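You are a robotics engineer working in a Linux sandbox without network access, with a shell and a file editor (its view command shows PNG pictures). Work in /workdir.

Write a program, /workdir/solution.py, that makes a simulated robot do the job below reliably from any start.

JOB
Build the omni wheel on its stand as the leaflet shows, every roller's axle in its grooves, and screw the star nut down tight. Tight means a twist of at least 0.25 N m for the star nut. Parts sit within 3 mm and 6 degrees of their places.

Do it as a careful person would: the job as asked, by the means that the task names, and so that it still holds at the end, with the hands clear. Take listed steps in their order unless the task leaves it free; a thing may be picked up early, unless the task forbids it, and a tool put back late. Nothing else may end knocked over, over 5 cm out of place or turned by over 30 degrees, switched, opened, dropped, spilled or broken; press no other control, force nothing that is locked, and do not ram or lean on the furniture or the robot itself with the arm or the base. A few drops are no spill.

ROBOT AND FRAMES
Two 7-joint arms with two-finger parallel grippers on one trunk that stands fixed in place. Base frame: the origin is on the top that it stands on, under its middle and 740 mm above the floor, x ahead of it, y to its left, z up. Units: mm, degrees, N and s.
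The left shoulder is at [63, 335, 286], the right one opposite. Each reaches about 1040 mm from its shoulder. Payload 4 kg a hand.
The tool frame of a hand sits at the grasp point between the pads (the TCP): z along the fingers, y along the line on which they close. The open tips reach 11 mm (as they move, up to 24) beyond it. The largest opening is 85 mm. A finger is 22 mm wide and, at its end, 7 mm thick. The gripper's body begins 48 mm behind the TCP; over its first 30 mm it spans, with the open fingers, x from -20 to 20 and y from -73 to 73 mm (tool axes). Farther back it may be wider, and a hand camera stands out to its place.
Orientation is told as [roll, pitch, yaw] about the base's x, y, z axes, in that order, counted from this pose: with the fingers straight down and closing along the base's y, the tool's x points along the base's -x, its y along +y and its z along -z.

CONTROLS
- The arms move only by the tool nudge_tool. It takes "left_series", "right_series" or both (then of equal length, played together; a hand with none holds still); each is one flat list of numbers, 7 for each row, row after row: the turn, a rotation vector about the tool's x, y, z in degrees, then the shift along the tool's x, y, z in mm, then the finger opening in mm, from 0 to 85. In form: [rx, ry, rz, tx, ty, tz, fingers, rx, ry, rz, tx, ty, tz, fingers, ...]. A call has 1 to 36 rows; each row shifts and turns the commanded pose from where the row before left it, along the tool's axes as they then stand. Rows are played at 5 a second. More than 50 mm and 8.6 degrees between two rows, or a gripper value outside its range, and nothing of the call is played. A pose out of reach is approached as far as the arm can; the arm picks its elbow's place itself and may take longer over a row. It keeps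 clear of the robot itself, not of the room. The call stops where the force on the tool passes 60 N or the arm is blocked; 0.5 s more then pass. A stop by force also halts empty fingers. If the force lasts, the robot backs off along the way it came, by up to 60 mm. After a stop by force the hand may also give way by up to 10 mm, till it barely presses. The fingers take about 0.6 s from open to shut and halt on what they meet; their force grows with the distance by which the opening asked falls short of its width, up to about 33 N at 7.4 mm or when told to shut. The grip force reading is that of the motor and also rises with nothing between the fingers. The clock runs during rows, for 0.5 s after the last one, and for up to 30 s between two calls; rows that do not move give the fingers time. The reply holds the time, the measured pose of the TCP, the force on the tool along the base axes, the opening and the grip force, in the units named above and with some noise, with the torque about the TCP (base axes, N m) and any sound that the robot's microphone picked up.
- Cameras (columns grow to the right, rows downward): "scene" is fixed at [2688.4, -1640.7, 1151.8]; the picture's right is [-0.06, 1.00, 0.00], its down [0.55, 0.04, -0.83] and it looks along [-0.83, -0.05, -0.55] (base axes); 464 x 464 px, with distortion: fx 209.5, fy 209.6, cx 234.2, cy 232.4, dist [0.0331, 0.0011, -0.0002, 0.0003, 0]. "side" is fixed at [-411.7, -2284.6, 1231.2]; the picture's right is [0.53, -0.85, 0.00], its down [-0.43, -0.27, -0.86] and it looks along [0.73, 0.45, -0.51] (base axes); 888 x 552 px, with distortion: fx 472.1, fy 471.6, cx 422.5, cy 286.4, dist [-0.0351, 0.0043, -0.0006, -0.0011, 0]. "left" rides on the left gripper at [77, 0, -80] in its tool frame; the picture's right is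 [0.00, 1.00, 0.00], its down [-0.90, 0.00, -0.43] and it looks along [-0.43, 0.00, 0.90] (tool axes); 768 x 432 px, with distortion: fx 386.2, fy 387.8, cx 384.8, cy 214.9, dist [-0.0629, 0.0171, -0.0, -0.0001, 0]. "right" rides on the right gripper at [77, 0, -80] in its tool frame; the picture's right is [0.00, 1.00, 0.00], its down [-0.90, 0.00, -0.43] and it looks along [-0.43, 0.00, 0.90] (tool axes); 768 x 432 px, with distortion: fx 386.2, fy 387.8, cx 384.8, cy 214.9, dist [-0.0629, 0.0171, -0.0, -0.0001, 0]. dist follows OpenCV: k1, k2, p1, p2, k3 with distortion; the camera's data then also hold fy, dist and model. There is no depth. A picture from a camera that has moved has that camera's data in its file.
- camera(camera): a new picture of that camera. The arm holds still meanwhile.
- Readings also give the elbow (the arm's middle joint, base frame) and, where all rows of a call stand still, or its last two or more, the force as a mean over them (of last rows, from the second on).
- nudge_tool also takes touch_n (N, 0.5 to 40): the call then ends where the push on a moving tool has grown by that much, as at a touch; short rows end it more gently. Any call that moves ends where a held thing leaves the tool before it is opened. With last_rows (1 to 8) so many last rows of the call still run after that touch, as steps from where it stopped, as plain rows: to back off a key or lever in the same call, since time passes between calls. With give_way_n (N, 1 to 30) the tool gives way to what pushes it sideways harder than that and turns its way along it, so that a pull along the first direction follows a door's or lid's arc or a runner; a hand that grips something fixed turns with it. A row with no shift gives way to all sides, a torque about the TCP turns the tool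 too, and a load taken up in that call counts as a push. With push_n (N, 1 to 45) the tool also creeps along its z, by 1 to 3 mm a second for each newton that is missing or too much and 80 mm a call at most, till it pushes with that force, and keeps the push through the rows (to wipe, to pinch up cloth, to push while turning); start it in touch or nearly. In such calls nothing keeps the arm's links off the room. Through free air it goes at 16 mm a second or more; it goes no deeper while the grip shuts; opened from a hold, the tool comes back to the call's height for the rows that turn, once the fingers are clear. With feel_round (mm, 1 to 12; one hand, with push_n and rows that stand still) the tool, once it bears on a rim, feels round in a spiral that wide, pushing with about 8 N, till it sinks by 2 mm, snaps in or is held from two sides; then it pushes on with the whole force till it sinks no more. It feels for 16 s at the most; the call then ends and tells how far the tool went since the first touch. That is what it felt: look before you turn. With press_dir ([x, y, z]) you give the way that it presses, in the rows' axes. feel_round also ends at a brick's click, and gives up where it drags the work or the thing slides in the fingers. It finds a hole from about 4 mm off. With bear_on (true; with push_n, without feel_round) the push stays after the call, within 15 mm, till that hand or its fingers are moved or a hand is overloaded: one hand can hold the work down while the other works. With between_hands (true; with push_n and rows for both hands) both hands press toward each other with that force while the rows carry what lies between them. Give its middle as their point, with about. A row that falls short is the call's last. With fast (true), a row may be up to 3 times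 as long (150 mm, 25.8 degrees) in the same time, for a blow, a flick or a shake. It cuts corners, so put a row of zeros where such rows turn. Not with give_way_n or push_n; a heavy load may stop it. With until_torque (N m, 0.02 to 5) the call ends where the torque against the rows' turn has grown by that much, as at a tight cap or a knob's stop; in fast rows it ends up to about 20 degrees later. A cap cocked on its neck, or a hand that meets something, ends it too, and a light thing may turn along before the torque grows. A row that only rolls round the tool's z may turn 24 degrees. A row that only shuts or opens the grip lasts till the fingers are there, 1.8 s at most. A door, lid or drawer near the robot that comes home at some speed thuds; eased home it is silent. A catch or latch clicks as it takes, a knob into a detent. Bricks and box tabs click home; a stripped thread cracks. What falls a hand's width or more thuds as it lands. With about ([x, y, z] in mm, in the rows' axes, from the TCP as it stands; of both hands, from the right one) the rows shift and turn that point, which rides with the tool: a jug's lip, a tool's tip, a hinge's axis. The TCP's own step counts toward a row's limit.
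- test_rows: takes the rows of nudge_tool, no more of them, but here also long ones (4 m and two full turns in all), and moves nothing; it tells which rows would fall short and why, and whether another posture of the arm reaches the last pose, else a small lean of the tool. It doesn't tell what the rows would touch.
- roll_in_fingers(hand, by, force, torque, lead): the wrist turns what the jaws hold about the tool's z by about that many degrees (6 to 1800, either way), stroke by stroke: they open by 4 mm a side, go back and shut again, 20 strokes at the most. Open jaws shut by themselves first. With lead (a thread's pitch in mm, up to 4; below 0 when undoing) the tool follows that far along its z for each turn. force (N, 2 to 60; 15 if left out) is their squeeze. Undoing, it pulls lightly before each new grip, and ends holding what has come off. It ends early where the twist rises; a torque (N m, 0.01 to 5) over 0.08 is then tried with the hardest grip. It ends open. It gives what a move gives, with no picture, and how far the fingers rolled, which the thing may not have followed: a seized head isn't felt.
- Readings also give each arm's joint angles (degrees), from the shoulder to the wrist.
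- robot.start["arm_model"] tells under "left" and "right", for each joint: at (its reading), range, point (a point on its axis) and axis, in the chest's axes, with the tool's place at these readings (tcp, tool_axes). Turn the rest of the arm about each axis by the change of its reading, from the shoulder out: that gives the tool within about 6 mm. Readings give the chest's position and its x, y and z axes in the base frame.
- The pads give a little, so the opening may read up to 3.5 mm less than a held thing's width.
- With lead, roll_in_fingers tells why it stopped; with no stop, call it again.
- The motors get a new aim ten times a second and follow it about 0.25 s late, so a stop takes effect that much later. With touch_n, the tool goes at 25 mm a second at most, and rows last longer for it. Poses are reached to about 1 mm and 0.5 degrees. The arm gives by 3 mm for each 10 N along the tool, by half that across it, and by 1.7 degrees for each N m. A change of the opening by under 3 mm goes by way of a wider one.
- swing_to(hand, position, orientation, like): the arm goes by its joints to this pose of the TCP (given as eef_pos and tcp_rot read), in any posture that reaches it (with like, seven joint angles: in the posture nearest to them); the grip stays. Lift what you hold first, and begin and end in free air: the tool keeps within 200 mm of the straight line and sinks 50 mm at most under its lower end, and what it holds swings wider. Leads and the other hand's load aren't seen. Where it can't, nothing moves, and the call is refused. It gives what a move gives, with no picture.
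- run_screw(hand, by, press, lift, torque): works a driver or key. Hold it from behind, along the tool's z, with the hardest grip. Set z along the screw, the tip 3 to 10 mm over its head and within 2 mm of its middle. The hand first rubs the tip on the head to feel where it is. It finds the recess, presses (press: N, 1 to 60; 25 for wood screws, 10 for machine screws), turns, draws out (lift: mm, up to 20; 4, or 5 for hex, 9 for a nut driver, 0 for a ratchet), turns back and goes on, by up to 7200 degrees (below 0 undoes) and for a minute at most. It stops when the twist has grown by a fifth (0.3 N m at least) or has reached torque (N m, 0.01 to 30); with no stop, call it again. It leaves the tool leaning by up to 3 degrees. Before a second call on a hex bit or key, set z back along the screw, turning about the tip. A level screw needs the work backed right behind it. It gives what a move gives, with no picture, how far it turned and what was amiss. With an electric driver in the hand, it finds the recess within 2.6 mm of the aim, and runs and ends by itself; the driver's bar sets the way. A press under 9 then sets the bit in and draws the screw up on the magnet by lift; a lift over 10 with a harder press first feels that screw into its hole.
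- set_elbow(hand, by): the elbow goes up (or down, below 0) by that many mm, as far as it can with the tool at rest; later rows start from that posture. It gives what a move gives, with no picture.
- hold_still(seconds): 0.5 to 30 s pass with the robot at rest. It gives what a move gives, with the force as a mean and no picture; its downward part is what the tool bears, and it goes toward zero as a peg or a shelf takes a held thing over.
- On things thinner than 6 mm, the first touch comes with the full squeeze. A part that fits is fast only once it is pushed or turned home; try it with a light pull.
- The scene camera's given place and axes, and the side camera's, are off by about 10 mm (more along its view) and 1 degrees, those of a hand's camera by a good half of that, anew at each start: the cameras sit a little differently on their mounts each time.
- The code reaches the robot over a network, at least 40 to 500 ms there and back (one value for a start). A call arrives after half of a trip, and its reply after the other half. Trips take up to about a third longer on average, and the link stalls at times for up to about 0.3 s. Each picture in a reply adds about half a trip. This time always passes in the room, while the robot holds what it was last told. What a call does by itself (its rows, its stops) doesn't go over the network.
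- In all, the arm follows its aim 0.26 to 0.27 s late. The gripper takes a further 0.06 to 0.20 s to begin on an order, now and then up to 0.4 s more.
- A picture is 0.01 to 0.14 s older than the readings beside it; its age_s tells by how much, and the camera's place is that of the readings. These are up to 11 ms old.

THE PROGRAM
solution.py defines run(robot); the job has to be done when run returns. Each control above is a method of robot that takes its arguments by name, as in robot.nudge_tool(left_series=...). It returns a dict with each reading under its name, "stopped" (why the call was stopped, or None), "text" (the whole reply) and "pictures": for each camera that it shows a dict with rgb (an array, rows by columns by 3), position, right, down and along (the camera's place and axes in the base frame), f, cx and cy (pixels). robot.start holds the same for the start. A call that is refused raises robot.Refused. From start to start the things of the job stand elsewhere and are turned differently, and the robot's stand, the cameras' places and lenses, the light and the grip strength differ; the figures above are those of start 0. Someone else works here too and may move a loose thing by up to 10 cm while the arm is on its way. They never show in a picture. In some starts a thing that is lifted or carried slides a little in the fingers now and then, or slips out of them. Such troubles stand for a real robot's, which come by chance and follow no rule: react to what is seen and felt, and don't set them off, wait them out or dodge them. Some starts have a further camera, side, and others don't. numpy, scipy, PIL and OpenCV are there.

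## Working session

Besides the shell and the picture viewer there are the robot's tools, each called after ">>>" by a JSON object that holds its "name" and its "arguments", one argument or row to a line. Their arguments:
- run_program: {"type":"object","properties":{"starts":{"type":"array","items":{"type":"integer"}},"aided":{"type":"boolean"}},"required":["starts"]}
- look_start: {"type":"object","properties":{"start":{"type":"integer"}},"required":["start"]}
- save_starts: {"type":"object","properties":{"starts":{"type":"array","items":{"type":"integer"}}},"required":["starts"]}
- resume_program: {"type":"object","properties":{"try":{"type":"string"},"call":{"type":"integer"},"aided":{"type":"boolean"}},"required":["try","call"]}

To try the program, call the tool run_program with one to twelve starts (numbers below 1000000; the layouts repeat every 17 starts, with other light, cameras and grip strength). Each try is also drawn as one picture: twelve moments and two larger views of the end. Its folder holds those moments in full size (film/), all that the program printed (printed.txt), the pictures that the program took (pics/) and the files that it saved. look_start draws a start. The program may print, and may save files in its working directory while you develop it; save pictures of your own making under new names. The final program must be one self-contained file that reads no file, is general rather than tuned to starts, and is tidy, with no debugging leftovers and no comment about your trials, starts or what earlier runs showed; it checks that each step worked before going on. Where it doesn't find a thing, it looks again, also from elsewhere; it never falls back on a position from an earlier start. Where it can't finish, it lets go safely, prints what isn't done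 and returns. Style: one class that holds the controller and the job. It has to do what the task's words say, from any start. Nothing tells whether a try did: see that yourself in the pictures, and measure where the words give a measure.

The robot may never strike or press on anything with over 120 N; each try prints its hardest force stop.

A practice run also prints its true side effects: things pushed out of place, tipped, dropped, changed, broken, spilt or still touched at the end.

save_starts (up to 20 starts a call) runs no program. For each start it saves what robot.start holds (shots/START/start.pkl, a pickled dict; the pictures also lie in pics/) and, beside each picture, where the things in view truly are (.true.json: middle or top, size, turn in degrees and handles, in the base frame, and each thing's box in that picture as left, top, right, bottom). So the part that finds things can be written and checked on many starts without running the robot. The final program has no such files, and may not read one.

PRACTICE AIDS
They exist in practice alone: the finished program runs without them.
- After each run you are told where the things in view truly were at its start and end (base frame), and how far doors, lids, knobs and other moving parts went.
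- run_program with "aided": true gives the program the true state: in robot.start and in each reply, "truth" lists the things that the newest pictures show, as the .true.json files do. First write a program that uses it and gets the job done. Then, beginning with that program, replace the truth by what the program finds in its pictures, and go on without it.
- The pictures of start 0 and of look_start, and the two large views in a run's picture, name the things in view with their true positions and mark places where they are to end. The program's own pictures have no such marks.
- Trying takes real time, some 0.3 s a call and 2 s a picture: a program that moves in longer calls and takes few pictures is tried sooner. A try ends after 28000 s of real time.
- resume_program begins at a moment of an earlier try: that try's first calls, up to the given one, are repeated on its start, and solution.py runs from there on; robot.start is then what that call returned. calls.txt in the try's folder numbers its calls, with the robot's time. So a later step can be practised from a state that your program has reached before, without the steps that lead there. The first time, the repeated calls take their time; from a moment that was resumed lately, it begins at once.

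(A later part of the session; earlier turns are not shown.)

View /workdir/view/m_a.png

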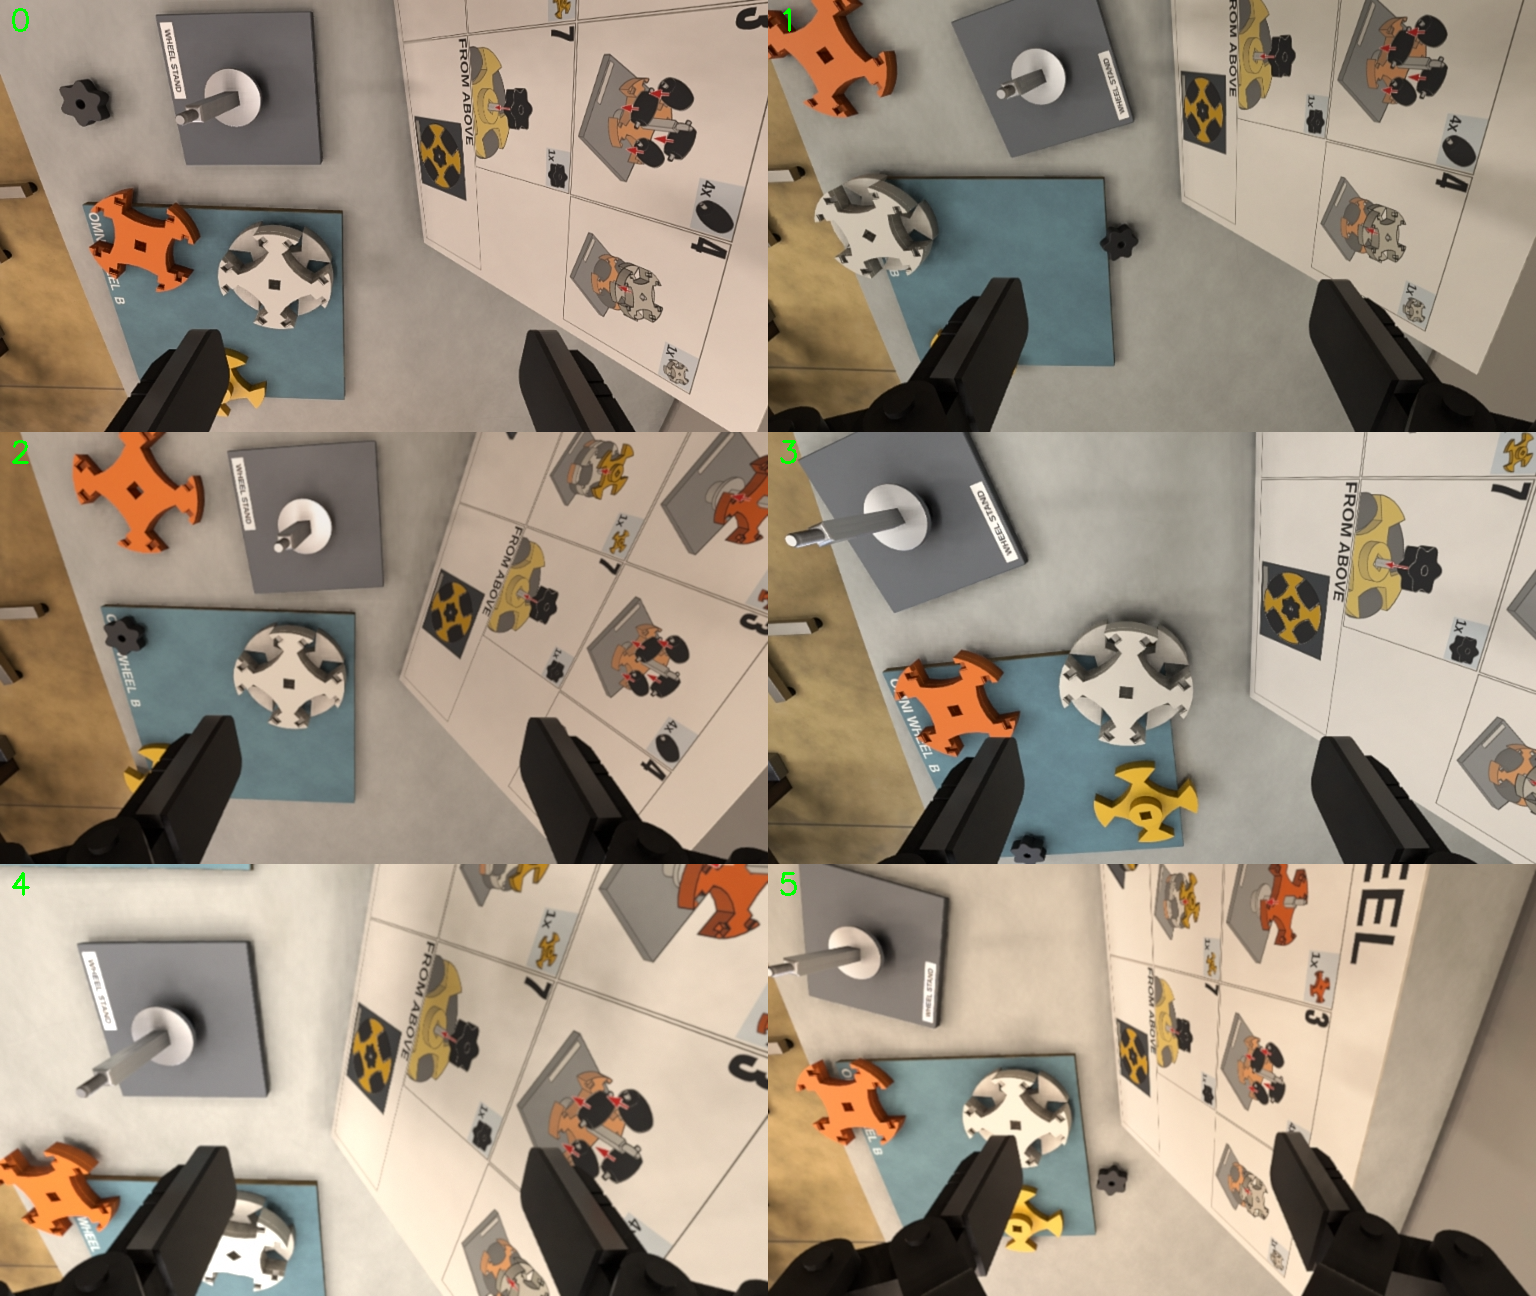

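```bash
cd /workdir; python3 -c "
import cv2,numpy as np
a=cv2.imread('view/m_b.png');b=cv2.imread('view/m_c.png')
cv2.imwrite('view/m_bc.png',cv2.resize(np.hstack([a,b]),None,fx=0.6,fy=0.6,interpolation=cv2.INTER_AREA))"
```

```text
(no output)
```

View /workdir/view/m_bc.png

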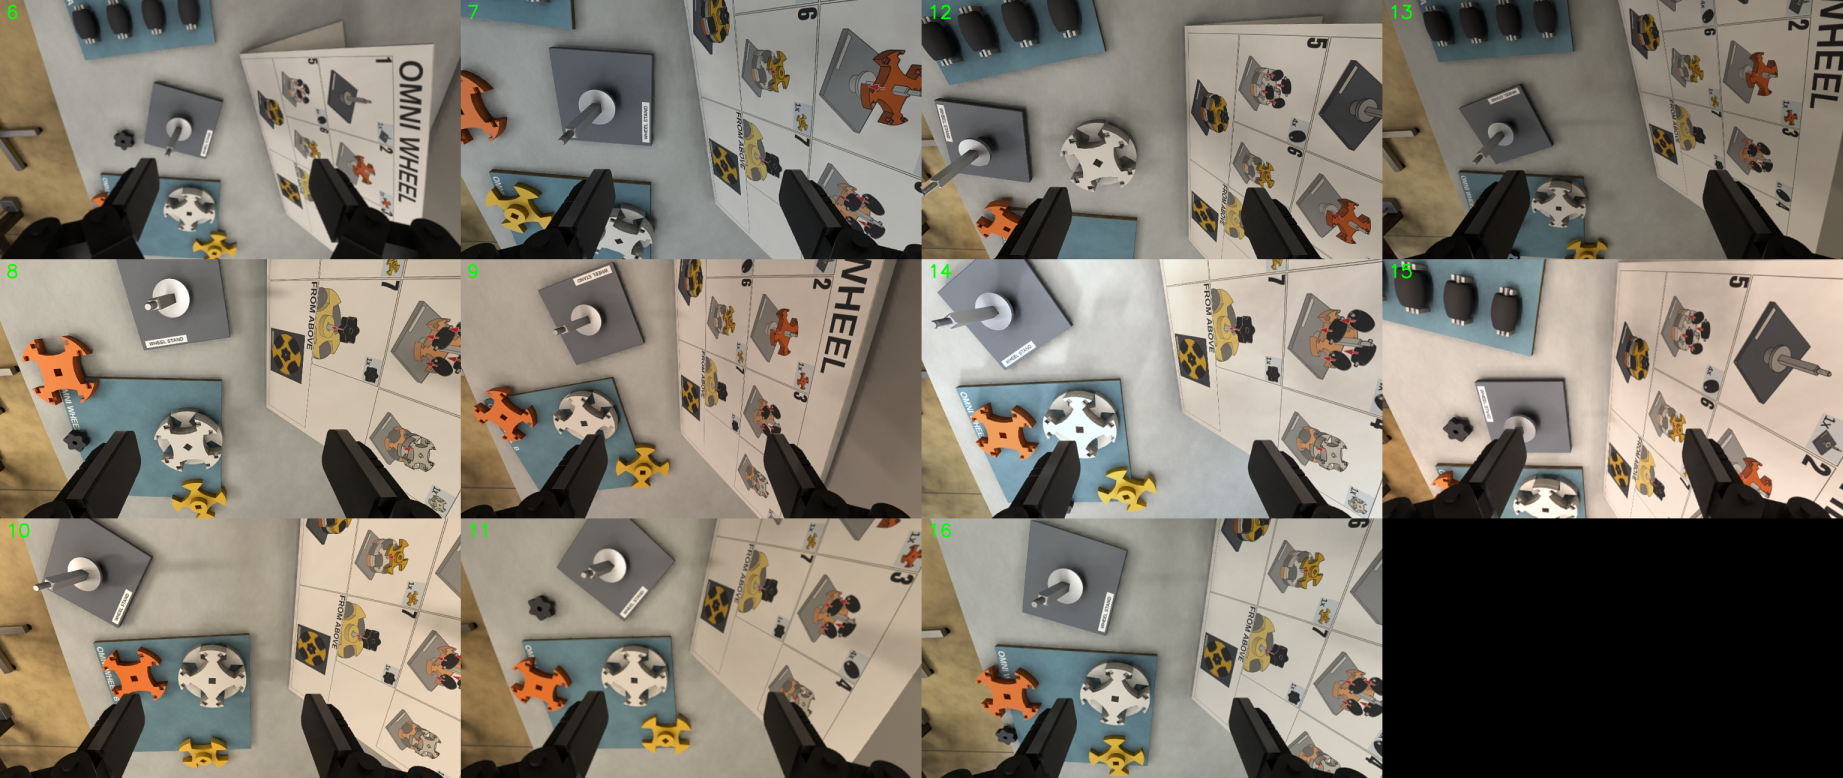

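```bash
cd /workdir; mkdir -p dev; cat > dev/base.py <<'E'
import numpy as np, pickle, time
from scipy.spatial.transform import Rotation as Rot
R0=np.diag([-1.,1.,-1.])
def rpy2R(r): return Rot.from_euler('xyz',r,degrees=True).as_matrix()@R0
def R2rpy(R): return Rot.from_matrix(R@R0.T).as_euler('xyz',degrees=True)
def unit(v): v=np.asarray(v,float); return v/np.linalg.norm(v)
CAMP=np.array([77.,0,-80]); CAMR=np.array([[0,1,0],[-.9028,0,-.43],[-.43,0,.9028]]).T
def lookpose(campos,target,down):
    a=unit(np.array(target,float)-campos); d=np.array(down,float); d=unit(d-a*(d@a)); r=np.cross(d,a)
    R=np.array([r,d,a]).T@CAMR.T
    return np.array(campos)-R@CAMP,R
class B:
    def __init__(s,robot):
        s.r=robot; s.last=robot.start; s.log=[]
        s.cmd={h:(np.array(robot.start[h+'_eef_pos']),rpy2R(robot.start[h+'_tcp_rot'])) for h in('left','right')}
        s.g={h:85. for h in('left','right')}
    def pose(s,h): return np.array(s.last[h+'_eef_pos']),rpy2R(s.last[h+'_tcp_rot'])
    def rows(s,p0,Ra,p,R,g,step=45,ang=8):
        rv=Rot.from_matrix(Ra.T@R).as_rotvec()
        n=int(max(1,np.ceil(np.linalg.norm(p-p0)/step),np.ceil(np.degrees(np.linalg.norm(rv))/ang)))
        out=[];Rc=Ra
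        for i in range(n):
            out.append(list(np.degrees(rv/n))+list(Rc.T@(p-p0)/n)+[g]); Rc=Rc@Rot.from_rotvec(rv/n).as_matrix()
        return out
    def move(s,h,p,R=None,g=None,step=45,ang=8,still=0,**kw):
        p0,Ra=s.cmd[h]; p=np.array(p,float); R=Ra if R is None else R
        if g is not None: s.g[h]=g
        rows=s.rows(p0,Ra,p,R,s.g[h],step,ang)+[[0]*6+[s.g[h]]]*still
        for i in range(0,len(rows),36):
            s.last=s.r.nudge_tool(**{h+'_series':[float(x) for r in rows[i:i+36] for x in r]},**kw)
            if s.last['stopped']: break
        pm,Rm=s.pose(h)
        s.cmd[h]=(p,R) if not s.last['stopped'] else (pm,Rm)
        print(h,'t',s.last['t'],'want',p.round(1),R2rpy(R).round(1),'got',pm,s.last[h+'_tcp_rot'],'F',s.last[h+'_wrist_force'],'w',s.last[h+'_grip_width'],'stop',s.last['stopped'],list(s.last['pictures']))
        return s.last
    def pic(s,h,tag=''):
        r=s.r.camera(camera=h); s.log.append((tag,{k:v for k,v in r.items()})); return r['pictures'][h]
    def save(s,name): pickle.dump(s.log,open(name,'wb'))
E
cat dev/base.py > solution.py; cat >> solution.py <<'E'
def run(robot):
    b=B(robot)
    print([a for a in dir(robot) if not a.startswith('_')])
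    print(robot.start.get('truth'))
    r=b.move('left',[450,300,450])
    print(r['text']); print(r.keys())
    r=b.move('right',[480,-350,400])
    for cp,tg in (([470,-180,330],[452,70,130]),):
        p,R=lookpose(np.array(cp,float),tg,[1,0,0])
        b.move('right',p,R); b.pic('right','leaflet')
    for x,z,y in ((330,70,20),(480,70,45),(600,70,60),(330,160,60),(450,160,75),(560,160,95)):
        tg=np.array([x,y,z],float); cp=tg+unit([0.13,-0.8,0.62])*185
        if z<100: cp=tg+unit([0.1,-0.55,0.85])*230
        p,R=lookpose(cp,tg,[1,0,0])
        b.move('right',p,R); b.pic('right','leaflet')
    b.move('right',[480,-250,330],R0)
    for tg in ([667,-272,28],[703,-122,46],[888,-227,34],[516,-298,19],[304,-188,29]):
        tg=np.array(tg,float)
        for d,dist in (([0,0,1],175),([-.6,0,.8],190)):
            p,R=lookpose(tg+unit(d)*dist,tg,[1,0,0])
            b.move('right',p+[0,0,100],R); b.move('right',p,R); b.pic('right','part'); b.move('right',p+[0,0,120],R)
    b.save('explore.pkl')
E
```

```text
(no output)
```

>>> {"name": "run_program", "arguments": {
  "starts": [0],
  "aided": true
}}

```text
start 0: the program ran to its end; ended at 75 s after 57 calls; force stops 1, the hardest at 60 N; side effects: none; picture: runs/002_start0/film.png
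truly, at the start (base frame, mm): wheel stand middle [510.0, -138.0, 69.0], turned 0.0 degrees; rubber roller middle [204.0, -125.0, 29.0], turned -1.0 degrees; rubber roller middle [202.0, -185.0, 29.0], turned -1.0 degrees; rubber roller middle [201.0, -245.0, 29.0], turned -1.0 degrees; rubber roller middle [199.0, -305.0, 29.0], turned -1.0 degrees; rubber roller middle [306.0, -128.0, 29.0], turned -1.0 degrees; rubber roller middle [304.0, -188.0, 29.0], turned -1.0 degrees; rubber roller middle [303.0, -248.0, 29.0], turned -1.0 degrees; rubber roller middle [301.0, -308.0, 29.0], turned -1.0 degrees; wheel plate middle [667.0, -272.0, 19.0], turned -21.0 degrees; wheel plate middle [703.0, -122.0, 28.0], turned -8.0 degrees; wheel plate middle [888.0, -227.0, 22.0], turned -23.0 degrees; star nut middle [516.0, -298.0, 10.0], turned 107.0 degrees; omni wheel leaflet middle [452.0, 105.0, 133.0], turned 9.0 degrees; omni wheel parts board middle [776.0, -200.0, 5.0], turned -2.0 degrees
truly, at the end (base frame, mm): wheel stand middle [510.0, -138.0, 69.0], turned 0.0 degrees; rubber roller middle [204.0, -125.0, 29.0], turned -1.0 degrees; rubber roller middle [202.0, -185.0, 29.0], turned -1.0 degrees; rubber roller middle [201.0, -245.0, 29.0], turned -1.0 degrees; rubber roller middle [199.0, -305.0, 29.0], turned -1.0 degrees; rubber roller middle [306.0, -128.0, 29.0], turned -1.0 degrees; rubber roller middle [304.0, -188.0, 29.0], turned -1.0 degrees; rubber roller middle [303.0, -248.0, 29.0], turned -1.0 degrees; rubber roller middle [301.0, -308.0, 29.0], turned -1.0 degrees; wheel plate middle [667.0, -272.0, 19.0], turned -21.0 degrees; wheel plate middle [703.0, -122.0, 28.0], turned -8.0 degrees; wheel plate middle [888.0, -227.0, 22.0], turned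 -23.0 degrees; star nut middle [516.0, -298.0, 10.0], turned 107.0 degrees; omni wheel parts board middle [253.0, -216.0, 16.0], turned -1.0 degrees; omni wheel leaflet middle [452.0, 105.0, 133.0], turned 9.0 degrees
] F [0.2, -0.1, 0.1] w 85.2 stop None []
right t 46.3 want [ 923.1 -227.   223.7] [ 0.  25.5  0. ] got [ 691.6 -234.5  292.2] [0.3, 1.1, 0.5] F [0.4, -0.4, 0.0] w 85.2 stop None []
right t 48.2 want [ 865.3 -227.   222.8] [  0.  -11.4   0. ] got [ 639.9 -235.   271.1] [0.5, -36.0, 0.1] F [-0.3, -0.3, -1.2] w 85.2 stop None []
right t 49.4 want [ 865.3 -227.   122.8] [  0.  -11.4   0. ] got [ 680.6 -235.6  179.6] [0.4, -35.7, 0.2] F [0.2, 0.4, -0.1] w 85.2 stop None []
right t 50.6 want [ 865.3 -227.   242.8] [  0.  -11.4   0. ] got [ 631.7 -235.   287.4] [0.5, -35.8, 0.2] F [0.2, 0.4, -1.1] w 85.2 stop None []
right t 53.0 want [ 551.1 -298.   188.7] [ 0.  25.5  0. ] got [ 367.1 -306.5  104.4] [0.5, 1.3, 0.6] F [-0.8, -0.5, 0.2] w 85.2 stop None []
right t 54.3 want [ 551.1 -298.    88.7] [ 0.  25.5  0. ] got [ 407.1 -308.3   18. ] [0.4, 1.4, 0.6] F [-0.1, -0.4, 0.1] w 85.2 stop None []
right t 55.5 want [ 551.1 -298.   208.7] [ 0.  25.5  0. ] got [ 359.4 -307.1  129.5] [0.5, 1.0, 0.6] F [1.1, -0.4, -0.4] w 85.2 stop None []
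right t 56.7 want [ 493.3 -298.   207.8] [  0.  -11.4   0. ] got [ 340.1 -307.6  121.2] [0.3, -12.7, 0.5] F [-0.3, 0.0, -1.2] w 85.2 stop None []
right t 62.2 want [ 493.3 -298.   107.8] [  0.  -11.4   0. ] got [ 339.6 -307.8  100. ] [0.2, -12.3, 0.6] F [0.0, -0.2, 0.2] w 85.2 stop None []
right t 65.5 want [ 493.3 -298.   227.8] [  0.  -11.4   0. ] got [ 338.6 -308.5  161.2] [0.2, -12.2, 0.6] F [-0.4, -0.9, -0.2] w 85.2 stop None []
right t 67.1 want [ 339.1 -188.   198.7] [ 0.  25.5  0. ] got [ 185.5 -196.3  133.9] [0.3, 24.3, 0.5] F [-0.5, 0.3, 0.2] w 85.2 stop None []
right t 68.4 want [ 339.1 -188.    98.7] [ 0.  25.5  0. ] got [ 188.4 -199.9   58.6] [-0.4, 25.2, 0.2] F [-1.2, -0.2, 4.2] w 85.2 stop stopped in row 3 (right hand): the force on the tool passed its limit at 60 N (the readings are from after the stop); the commanded pose is now the measured one []
right t 70.0 want [ 339.1 -188.   218.7] [ 0.  25.5  0. ] got [ 337.2 -188.8  218.3] [0.4, 25.2, 0.0] F [0.2, -0.3, -0.5] w 85.2 stop None []
right t 71.6 want [ 281.3 -188.   217.8] [  0.  -11.4   0. ] got [ 279.6 -188.9  219. ] [0.5, -11.8, -0.2] F [0.6, -0.1, -0.4] w 85.2 stop None []
right t 73.3 want [ 281.3 -188.   117.8] [  0.  -11.4   0. ] got [ 283.  -188.6  118.1] [0.0, -11.4, -0.1] F [-0.2, 0.1, 0.2] w 85.2 stop None []
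right t 74.6 want [ 281.3 -188.   237.8] [  0.  -11.4   0. ] got [ 280.6 -190.   241.6] [0.5, -11.7, -0.2] F [0.0, 0.3, -0.3] w 85.2 stop None []
```

```bash
cd /workdir; ls runs/002_start0 runs/002_start0/*/ | head -60; head -c 9000 runs/002_start0/printed.txt | cut -c1-900; head -8 runs/002_start0/calls.txt | cut -c1-300
```

```text
runs/002_start0:
calls.txt
explore.pkl
film
film.png
pics
printed.txt
solution.py

runs/002_start0/film/:
00_0s.png
01_6s.png
02_12s.png
03_24s.png
04_29s.png
05_35s.png
06_41s.png
07_46s.png
08_53s.png
09_68s.png
10_75s.png
11_75s.png

runs/002_start0/pics/:
000_left.json
000_left.png
000_right.json
000_right.png
000_scene.json
000_scene.png
000_side.json
000_side.png
005_right.json
005_right.png
007_right.json
007_right.png
010_right.json
010_right.png
012_right.json
012_right.png
014_right.json
014_right.png
017_right.json
017_right.png
019_right.json
019_right.png
024_right.json
024_right.png
029_right.json
029_right.png
033_right.json
033_right.png
038_right.json
038_right.png
043_right.json
043_right.png
048_right.json
048_right.png
053_right.json
053_right.png
['Refused', 'start']
[{'name': 'wheel stand', 'centre': [510.0, -138.0, 69.0], 'size': [140.0, 140.0, 138.0], 'yaw': 0.0, 'tilt': 0, 'foot_top_z': [0.0, 138.0]}, {'name': 'rubber roller', 'centre': [204.0, -125.0, 29.0], 'size': [62.0, 32.0, 32.0], 'yaw': -1.0, 'tilt': 15, 'foot_top_z': [9.0, 48.0]}, {'name': 'rubber roller', 'centre': [202.0, -185.0, 29.0], 'size': [62.0, 32.0, 32.0], 'yaw': -1.0, 'tilt': 15, 'foot_top_z': [9.0, 48.0]}, {'name': 'rubber roller', 'centre': [201.0, -245.0, 29.0], 'size': [62.0, 32.0, 32.0], 'yaw': -1.0, 'tilt': 15, 'foot_top_z': [9.0, 48.0]}, {'name': 'rubber roller', 'centre': [199.0, -305.0, 29.0], 'size': [62.0, 32.0, 32.0], 'yaw': -1.0, 'tilt':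 15, 'foot_top_z': [9.0, 48.0]}, {'name': 'rubber roller', 'centre': [306.0, -128.0, 29.0], 'size': [62.0, 32.0, 32.0], 'yaw': -1.0, 'tilt': 15, 'foot_top_z': [9.0, 48.0]}, {'name': 'rubber roller', 'centre': [304.0, -188.0, 29.0], 
left t 3.0 want [450. 300. 450.] [0. 0. 0.] got [452.2 297.3 450. ] [0.0, 0.0, 0.0] F [0.1, 0.5, -1.1] w 85.3 stop None []
t: 3.0
left_eef_pos: [452.2, 297.3, 450.0]
left_tcp_rot: [0.0, 0.0, 0.0]
left_wrist_force: [0.1, 0.5, -1.1]
left_moment: [0.0, 0.04, 0.01]
left_grip_width: 85.3
left_gripper_force: 0.0
left_joint angles: [-6.7, 12.5, -15.6, 66.6, 3.4, 101.4, 172.1]
left_elbow: [146.7, 344.7, 695.9]
right_eef_pos: [464.5, -567.1, 309.2]
right_tcp_rot: [0.0, 0.0, 0.0]
right_wrist_force: [0.0, -0.1, 0.0]
right_moment: [0.01, -0.01, 0.0]
right_grip_width: 85.2
right_gripper_force: 0.1
right_joint angles: [-6.9, 24.3, 36.9, 79.1, -14.5, 81.3, -136.4]
right_elbow: [234.9, -357.2, 669.6]
left joints allow a turn about the tool's z of: [0.0, -360.0]
chest position: [0.1, 0.0, 285.9]
chest axes: [[1.0, 0.0, 0.0], [0.0, 1.0, 0.0], [0.0, 0.0, 1.0]]
dict_keys(['stopped', 'text', 't', 'left_eef_pos', 'left_tcp_rot', 'left_wrist_force', 'left_moment', 'left_grip_width', 'left_gripper_force', 'left_joint angles', 'left_elbow', 'right_eef_pos', 'right_tcp_rot', 'right_wrist_force', 'right_moment', 'right_grip_width', 'right_gripper_force', 'right_joint angles', 'right_elbow', "left joints allow a turn about the tool's z of", 'chest position', 'chest axes', 'truth', 'pictures'])
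right t 5.6 want [ 480. -350.  400.] [0. 0. 0.] got [ 479.9 -352.9  400.9] [0.0, 0.0, 0.0] F [-0.1, 1.2, 0.3] w 85.2 stop None []
right t 7.8 want [499.1 -96.3 263.1] [54.9 17.4 23.1] got [499.8 -95.4 263.8] [54.7, 17.6, 23.3] F [-0.6, 0.0, -0.2] w 85.2 stop None []
right t 10.0 want [377.2 -45.5 171.3] [37.1 25.7 18.2] got [375.9 -45.1 171.3] [37.1, 25.6, 18.2] F [0.3, 0.3, -0.4] w 85.2 stop None []
right t 11.6 want [527.2 -20.5 171.3] [37.1 25.7 18.2] got [526.5 -15.2 172. ] [37.1, 25.7, 18.2] F [1.5, -0.6, 0.2] w 85.2 stop None []
right t 13.4 want [647.2  -5.5 171.3] [37.1 25.7 18.2] got [567.9 -12.1 172.6] [37.1, 25.6, 18.2] F [0.2, -0.2, 0.2] w 85.2 stop None []
right t 15.8 want [375.    1.1 205.7] [56.9 19.4 27. ] got [297.4  -6.9 204.7] [57.0, 19.1, 26.8] F [-0.2, -0.2, 0.4] w 85.2 stop None []
right t 17.2 want [495.   16.1 205.7] [56.9 19.4 27. ] got [421.2   7.1 206. ] [56.9, 19.3, 26.9] F [-0.9, 0.2, -0.5] w 85.2 stop None []
right t 18.4 want [605.   36.1 205.7] [56.9 19.4 27. ] got [527.7  25.4 205.6] [56.8, 19.4, 27.1] F [1.1, 0.6, 0.4] w 85.2 stop None []
right t 21.3 want [ 480. -250.  330.] [0. 0. 0.] got [ 406.3 -256.9  329.8] [0.3, -0.3, 0.0] F [0.4, -0.3, 1.0] w 85.2 stop None []
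right t 23.8 want [ 702.1 -272.   197.7] [ 0.  25.5  0. ] got [ 618.9 -279.7  197.2] [0.0, 24.6, 0.1] F [0.1, -0.2, 0.2] w 85.2 stop None []
right t 25.0 want [ 702.1 -272.    97.7] [ 0.  25.5  0. ] got [ 622.3 -279.8   99.9] [0.1, 24.6, 0.1] F [-0.3, -0.3, -0.1] w 85.2 stop None []
right t 26.2 want [ 702.1 -272.   217.7] [ 0.  25.5  0. ] got [ 620.1 -279.6  199.9] [0.0, 24.4, 0.1] F [0.1, 0.3, 0.3] w 85.2 stop None []
right t 28.2 want [ 644.3 -272.   216.8] [  0.  -11.4   0. ] got [ 561.8 -279.5  199.1] [0.1, -12.7, 0.1] F [0.4, -0.5, 0.9] w 85.2 stop None []
right t 29.4 want [ 644.3 -272.   116.8] [  0.  -11.4   0. ] got [ 561.5 -278.8   99.3] [0.0, -12.6, 0.2] F [0.1, 0.4, 0.2] w 85.2 stop None []
right t 30.6 want [ 644.3 -272.   236.8] [  0.  -11.4   0. ] got [ 562.8 -280.1  217.2] [0.1, -12.8, 0.1] F [0.5, -0.1, 0.9] w 85.2 stop None []
right t 32.8 want [ 738.1 -122.   215.7] [ 0.  25.5  0. ] got [ 631.9 -165.7  203.9] [0.3, 15.2, -0.1] F [-0.5, -0.2, 0.4] w 85.2 stop None []
right t 34.1 want [ 738.1 -122.   115.7] [ 0.  25.5  0. ] got [ 652.8 -164.1  104.8] [0.3, 15.3, 0.0] F [0.4, 0.2, -0.1] w 85.2 stop None []
right t 35.4 want [ 738.1 -122.   235.7] [ 0.  25.5  0. ] got [ 630.1 -163.4  211.6] [0.4, 14.9, 0.4] F [0.2, 1.1, 0.7] w 85.2 stop None []
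right t 37.1 want [ 680.3 -122.   234.8] [  0.  -11.4   0. ] got [ 572.2 -166.8  200.1] [0.7, -22.0, -0.1] F [-1.0, -0.3, 0.1] w 85.2 stop None []
right t 39.1 want [ 680.3 -122.   134.8] [  0.  -11.4   0. ] got [ 589.7 -165.7  102.1] [0.3, -21.8, 0.2] F [-0.1, 0.8, -1.2] w 85.2 stop None []
right t 41.1 want [ 680.3 -122.   254.8] [  0.  -11.4   0. ] got [ 568.5 -164.8  219. ] [0.3, -21.8, 0.2] F [-0.2, -0.5, -0.6] w 85.2 stop None []
right t 43.8 want [ 923.1 -227.   203.7] [ 0.  25.5  0. ] got [ 729.1 -233.5  213.8] [0.2, 1.6, 0.5] F [-0.4, -1.0, -0.3] w 85.2 stop None []
right t 44.9 want [ 923.1 -227.   103.7] [ 0.  25.5  0. ] got [ 741.6 -234.5  185.2] [0.3, 1.4, 0.5] F [0.2, -0.1, 0.1] w 85.2 stop None []
right t 46.3 want [ 923.1 -227.   223.7] [ 0.  25.5  0. ] got [ 691.6 -234.5  292.2] [0.3, 1.1, 0.5] F [0.4, -0.4, 0.0] w 85.2 stop None []
right t 48.2 want [ 865.3 -227.   222.8] [  0.  -11.4   0. ] got [ 639.9 -235.   271.1] [0.5, -36.0, 0.1] F [-0.3, -0.3, -1.2] w 85.2 stop None []
right t 49.4 want [ 865.3 -227.   122.8] [  0.  -11.4   0. ] got [ 680.6 -235.6  179.6] [0.4, -35.7, 0.2] F [0.2, 0.4, -0.1] w 85.2 stop None []
right t 50.6 want [ 865.3 -227.   242.8] [  0.  -11.4   0. ] got [ 631.7 -235.   287.4] [0.5, -35.8, 0.2] F [0.2, 0.4, -1.1] w 85.2 stop None []
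right t 53.0 want [ 551.1 -298.   188.7] [ 0.  25.5  0. ] got [ 367.1 -306.5  104.4] [0.5, 1.3, 0.6] F [-0.8, -0.5, 0.2] w 85.2 stop None []
right t 54.3 want [ 551.1 -298.    88.7] [ 0.  25.5  0. ] got [ 407.1 -308.3   18. ] [0.4, 1.4, 0.6] F [-0.1, -0.4, 0.1] w 85.2 stop None []
right t 55.5 want [ 551.1 -298.   208.7] [ 0.  25.5  0. ] got [ 359.4 -307.1  129.5] [0.5, 1.0, 0.6] F [1.1, -0.4, -0.4] w 85.2 stop None []
right t 56.7 want [ 493.3 -298.   207.8] [  0.  -11.4   0. ] got [ 340.1 -307.6  121.2] [0.3, -12.7, 0.5] F [-0.3, 0.0, -1.2] w 85.2 stop None []
right t 62.2 want [ 493.3 -298.   107.8] [  0.  -11.4   0. ] got [ 339.6 -307.8  100. ] [0.2, -12.3, 0.6] F [0.0, -0.2, 0.2] w 85.2 stop None []
right t 65.5 want [ 493.3 -298.   227.8] [  0.  -11.4   0. ] got [ 338.6 -308.5  161.2] [0.2, -12.2, 0.6] F [-0.4, -0.9, -0.2] w 85.2 stop None []
right t 67.1 want [ 339.1 -188.   198.7] [ 0.  25.5  0. ] got [ 185.5 -196.3  133.9] [0.3, 24.3, 0.5] F [-0.5, 0.3, 0.2] w 85.2 stop None []
right t 68.4 want [ 339.1 -188.    98.7] [ 0.  25.5  0. ] got [ 188.4 -199.9   58.6] [-0.4, 25.2, 0.2] F [-1.2, -0.2, 4.2] w 85.2 stop stopped in row 3 (right hand): the force on the tool passed its limit at 60 N (the readings are from after the stop); the commanded pose is now the measured one []
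right t 70.0 want [ 339.1 -188.   218.7] [ 0.  25.5  0. ] got [ 337.2 -188.8  218.3] [0.4, 25.2, 0.0] F [0.2, -0.3, -0.5] w 85.2 stop None []
right t 71.6 want [ 281.3 -188.   217.8] [  0.  -11.4   0. ] got [ 279.6 -188.9  219. ] [0.5, -11.8, -0.2] F [0.6, -0.1, -0.4] w 85.2 stop None []
right t 73.3 want [ 281.3 -188.   117.8] [  0.  -11.4   0. ] got [ 283.  -188.6  118.1] [0.0, -11.4, -0.1] F [-0.2, 0.1, 0.2] w 85.2 stop None []
right t 74.6 want [ 281.3 -188.   237.8
1 3.0 s nudge_tool
2 5.6 s nudge_tool
3 7.8 s nudge_tool
4 7.8 s camera
5 10.0 s nudge_tool
6 10.0 s camera
7 11.6 s nudge_tool
8 11.6 s camera
```

```bash
cd /workdir; cat > mos.py <<'E'
import sys,cv2,numpy as np
out=sys.argv[1]; cols=int(sys.argv[2]); sc=float(sys.argv[3]); rot=sys.argv[4]
ims=[]
for f in sys.argv[5:]:
    im=cv2.imread(f)
    if rot=='ccw': im=cv2.rotate(im,cv2.ROTATE_90_COUNTERCLOCKWISE)
    im=cv2.resize(im,None,fx=sc,fy=sc,interpolation=cv2.INTER_CUBIC if sc>1 else cv2.INTER_AREA)
    cv2.putText(im,f.split('/')[-1][:-4],(5,20),0,0.6,(0,255,0),2); ims.append(im)
h=max(i.shape[0] for i in ims); w=max(i.shape[1] for i in ims)
ims=[cv2.copyMakeBorder(i,0,h-i.shape[0],0,w-i.shape[1],0) for i in ims]
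while len(ims)%cols: ims.append(ims[0]*0)
cv2.imwrite(out,np.vstack([np.hstack(ims[i:i+cols]) for i in range(0,len(ims),cols)]))
E
P=runs/002_start0/pics; python3 mos.py view/a.png 4 1 ccw $P/005_right.png $P/007_right.png $P/010_right.png $P/012_right.png $P/014_right.png $P/017_right.png $P/019_right.png
```

```text
(no output)
```

View /workdir/view/a.png

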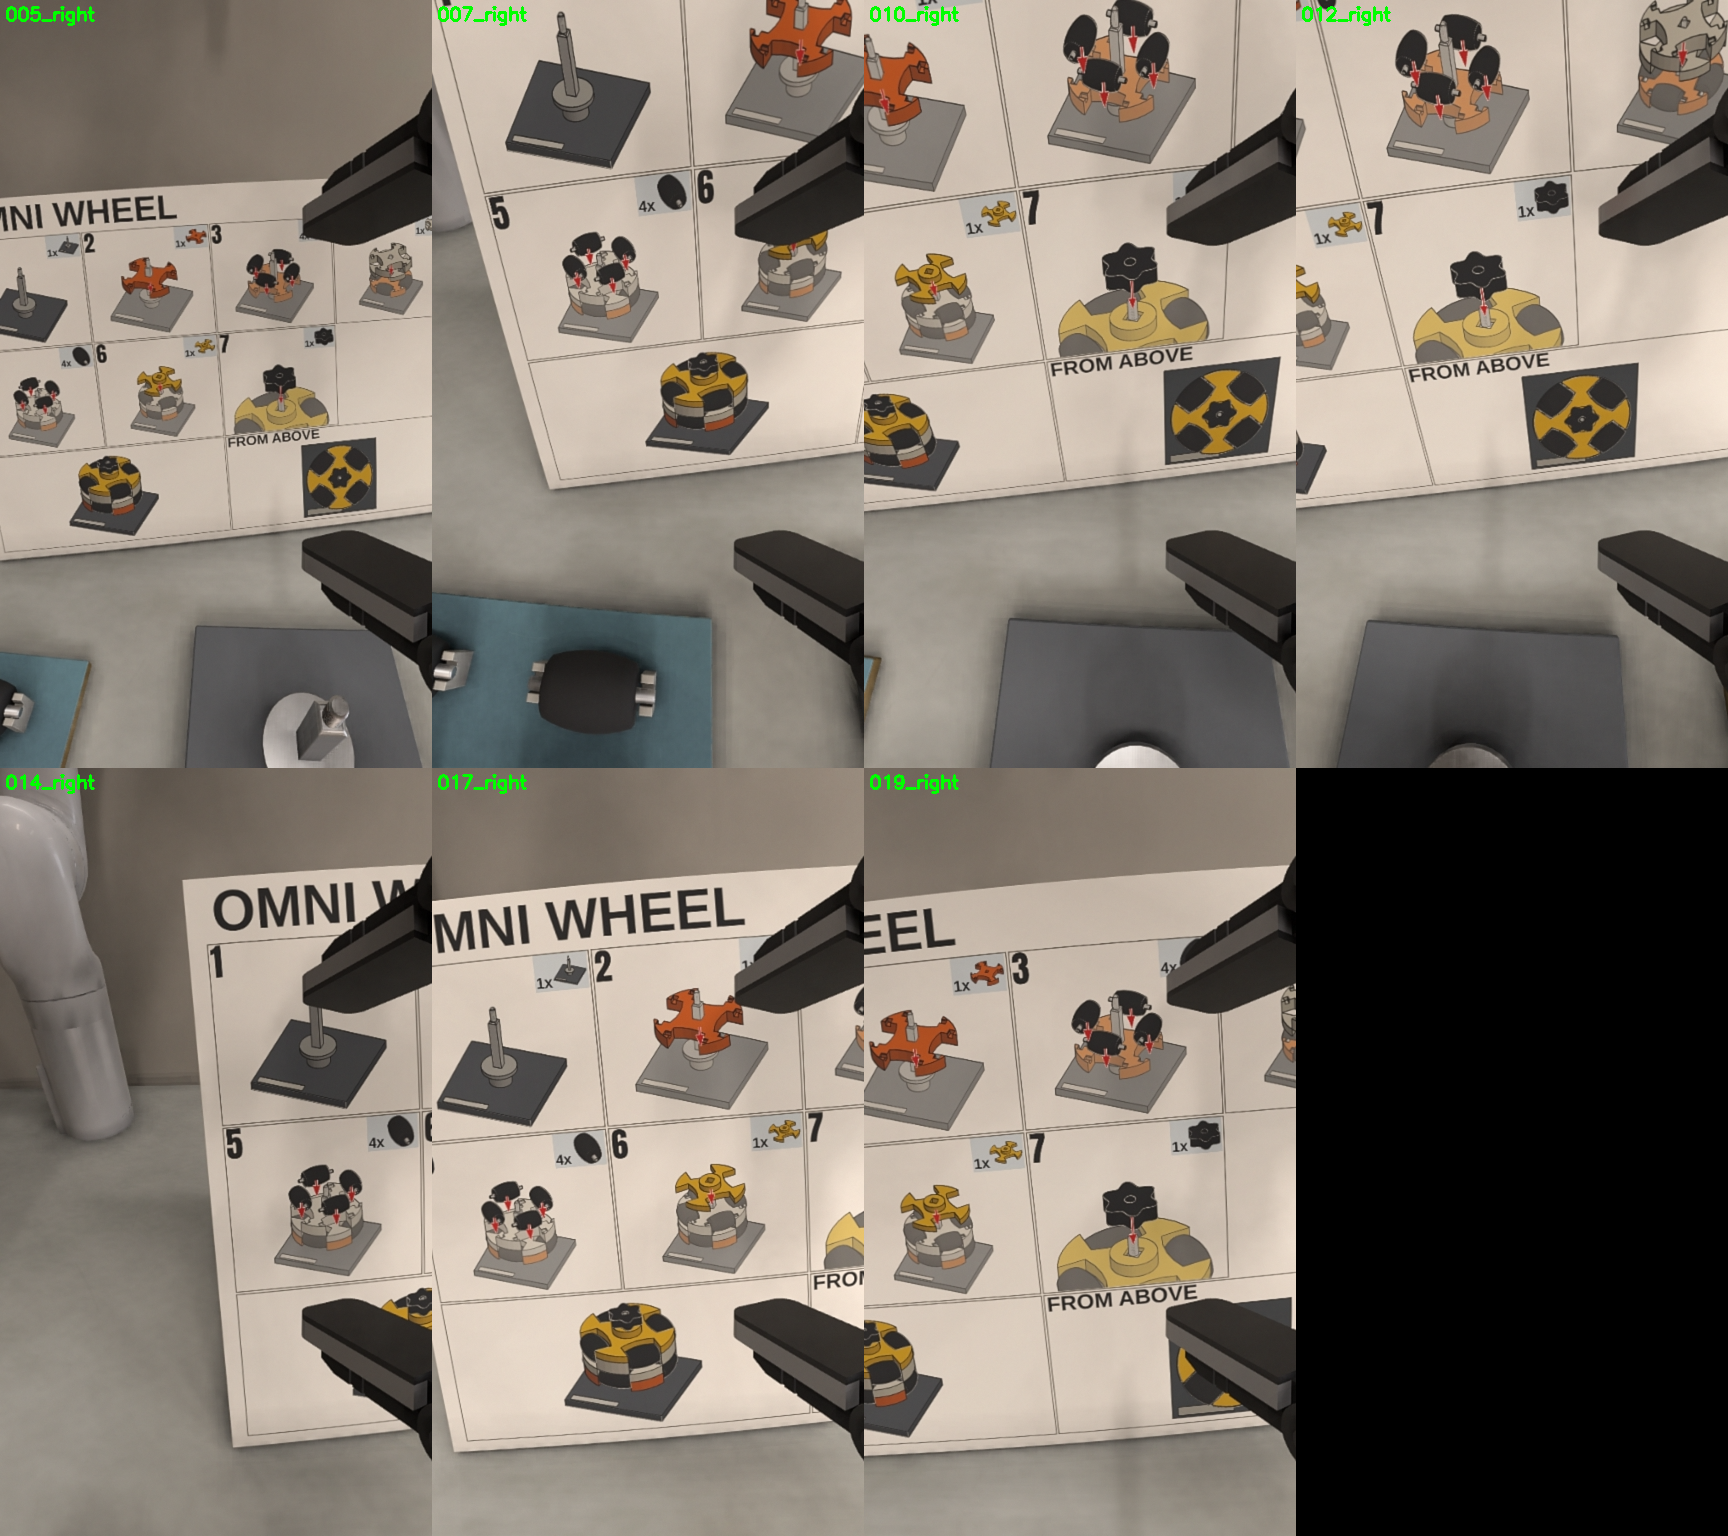

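```bash
cd /workdir; P=runs/002_start0/pics; python3 mos.py view/a.png 2 1 no $P/024_right.png $P/029_right.png $P/033_right.png $P/038_right.png $P/043_right.png $P/053_right.png; ls $P | tail
```

```text
048_right.json
048_right.png
053_right.json
053_right.png
058_right.json
058_right.png
063_right.json
063_right.png
067_right.json
067_right.png
```

View /workdir/view/a.png

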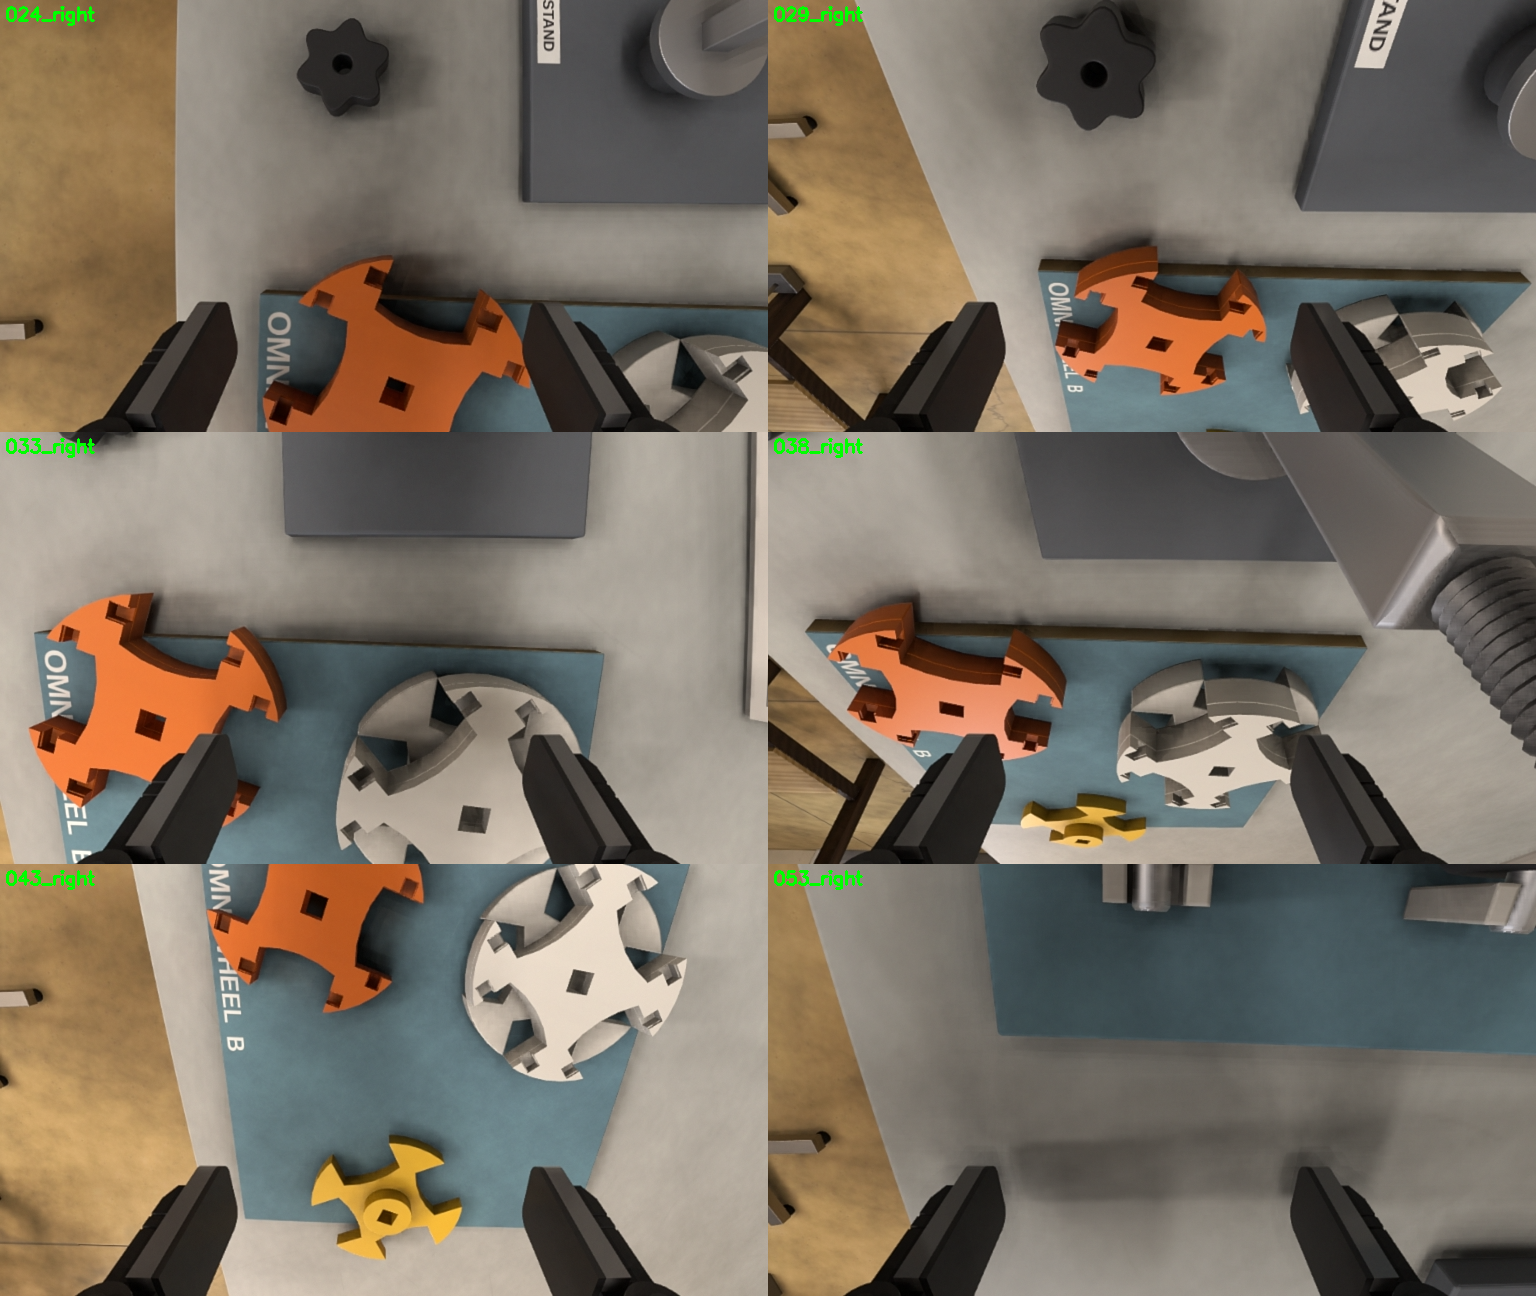

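```bash
cd /workdir; cat > dev/kin.py <<'E'
import numpy as np
from scipy.spatial.transform import Rotation as Rot
class Kin:
    def __init__(s,start,h):
        m=start['arm_model'][h]; s.at=np.array(m['at']); s.rng=np.array(m['range']); 
        C=np.array(start['chest axes']).T; c=np.array(start['chest position'])
        s.pt=np.array(m['point'])@C.T+c; s.ax=np.array(m['axis'])@C.T; s.ax/=np.linalg.norm(s.ax,axis=1)[:,None]
        s.tcp=C@np.array(m['tcp'])+c; s.R=C@np.array(m['tool_axes']).T
    def fk(s,q):
        R=np.eye(3);t=np.zeros(3);P=[];A=[]
        for i in range(7):
            P.append(R@s.pt[i]+t);A.append(R@s.ax[i])
            Ri=Rot.from_rotvec(s.ax[i]*np.radians(q[i]-s.at[i])).as_matrix()
            t=R@(s.pt[i]-Ri@s.pt[i])+t; R=R@Ri
        return R@s.tcp+t,R@s.R,np.array(P),np.array(A)
E
python3 - <<'E'
import sys; sys.path.insert(0,'/workdir/dev')
import pickle,numpy as np
from kin import *
np.set_printoptions(precision=3,suppress=True)
for s in (0,1):
  d=pickle.load(open(f'/workdir/shots/{s}/start.pkl','rb'))
  k=Kin(d,'right')
  p,R,P,A=k.fk(np.zeros(7)); print(p,R,P,A,sep='\n')
log=pickle.load(open('/workdir/runs/002_start0/explore.pkl','rb'))
d=pickle.load(open(f'/workdir/shots/0/start.pkl','rb'));k=Kin(d,'right')
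for t,r in log:
    p,R,P,A=k.fk(r['right_joint angles']); print(r['right_joint angles'],p-r['right_eef_pos'],np.linalg.norm(P[5]-P[1]))
print(log[0][1]['text'])
E
```

```text
[  60.27  -328.804 1330.621]
[[-1. -0.  0.]
 [ 0. -1. -0.]
 [ 0. -0.  1.]]
[[  60.1   -330.     157.6  ]
 [  60.046 -335.346  285.9  ]
 [  60.108 -341.71   496.297]
 [  60.145 -335.402  706.746]
 [  60.153 -329.016  915.147]
 [  60.182 -328.907 1021.121]
 [  60.228 -328.728 1188.621]]
[[ 0.  0.  1.]
 [ 0.  1.  0.]
 [-0.  0. -1.]
 [ 0.  1.  0.]
 [-0.  0. -1.]
 [ 0.  1.  0.]
 [-0.  0. -1.]]
[  60.012 -328.565 1330.374]
[[-1.  0.  0.]
 [-0. -1.  0.]
 [ 0.  0.  1.]]
[[  60.132 -330.076  157.4  ]
 [  60.169 -335.447  285.7  ]
 [  60.114 -341.782  496.145]
 [  60.118 -335.382  706.458]
 [  60.055 -329.026  914.869]
 [  60.047 -328.863 1020.874]
 [  60.067 -328.64  1188.374]]
[[ 0.  0.  1.]
 [-0.  1.  0.]
 [ 0. -0. -1.]
 [-0.  1. -0.]
 [ 0. -0. -1.]
 [-0.  1. -0.]
 [-0. -0. -1.]]Traceback (most recent call last):
  File "<stdin>", line 12, in <module>
KeyError: 'right_joint angles'
```

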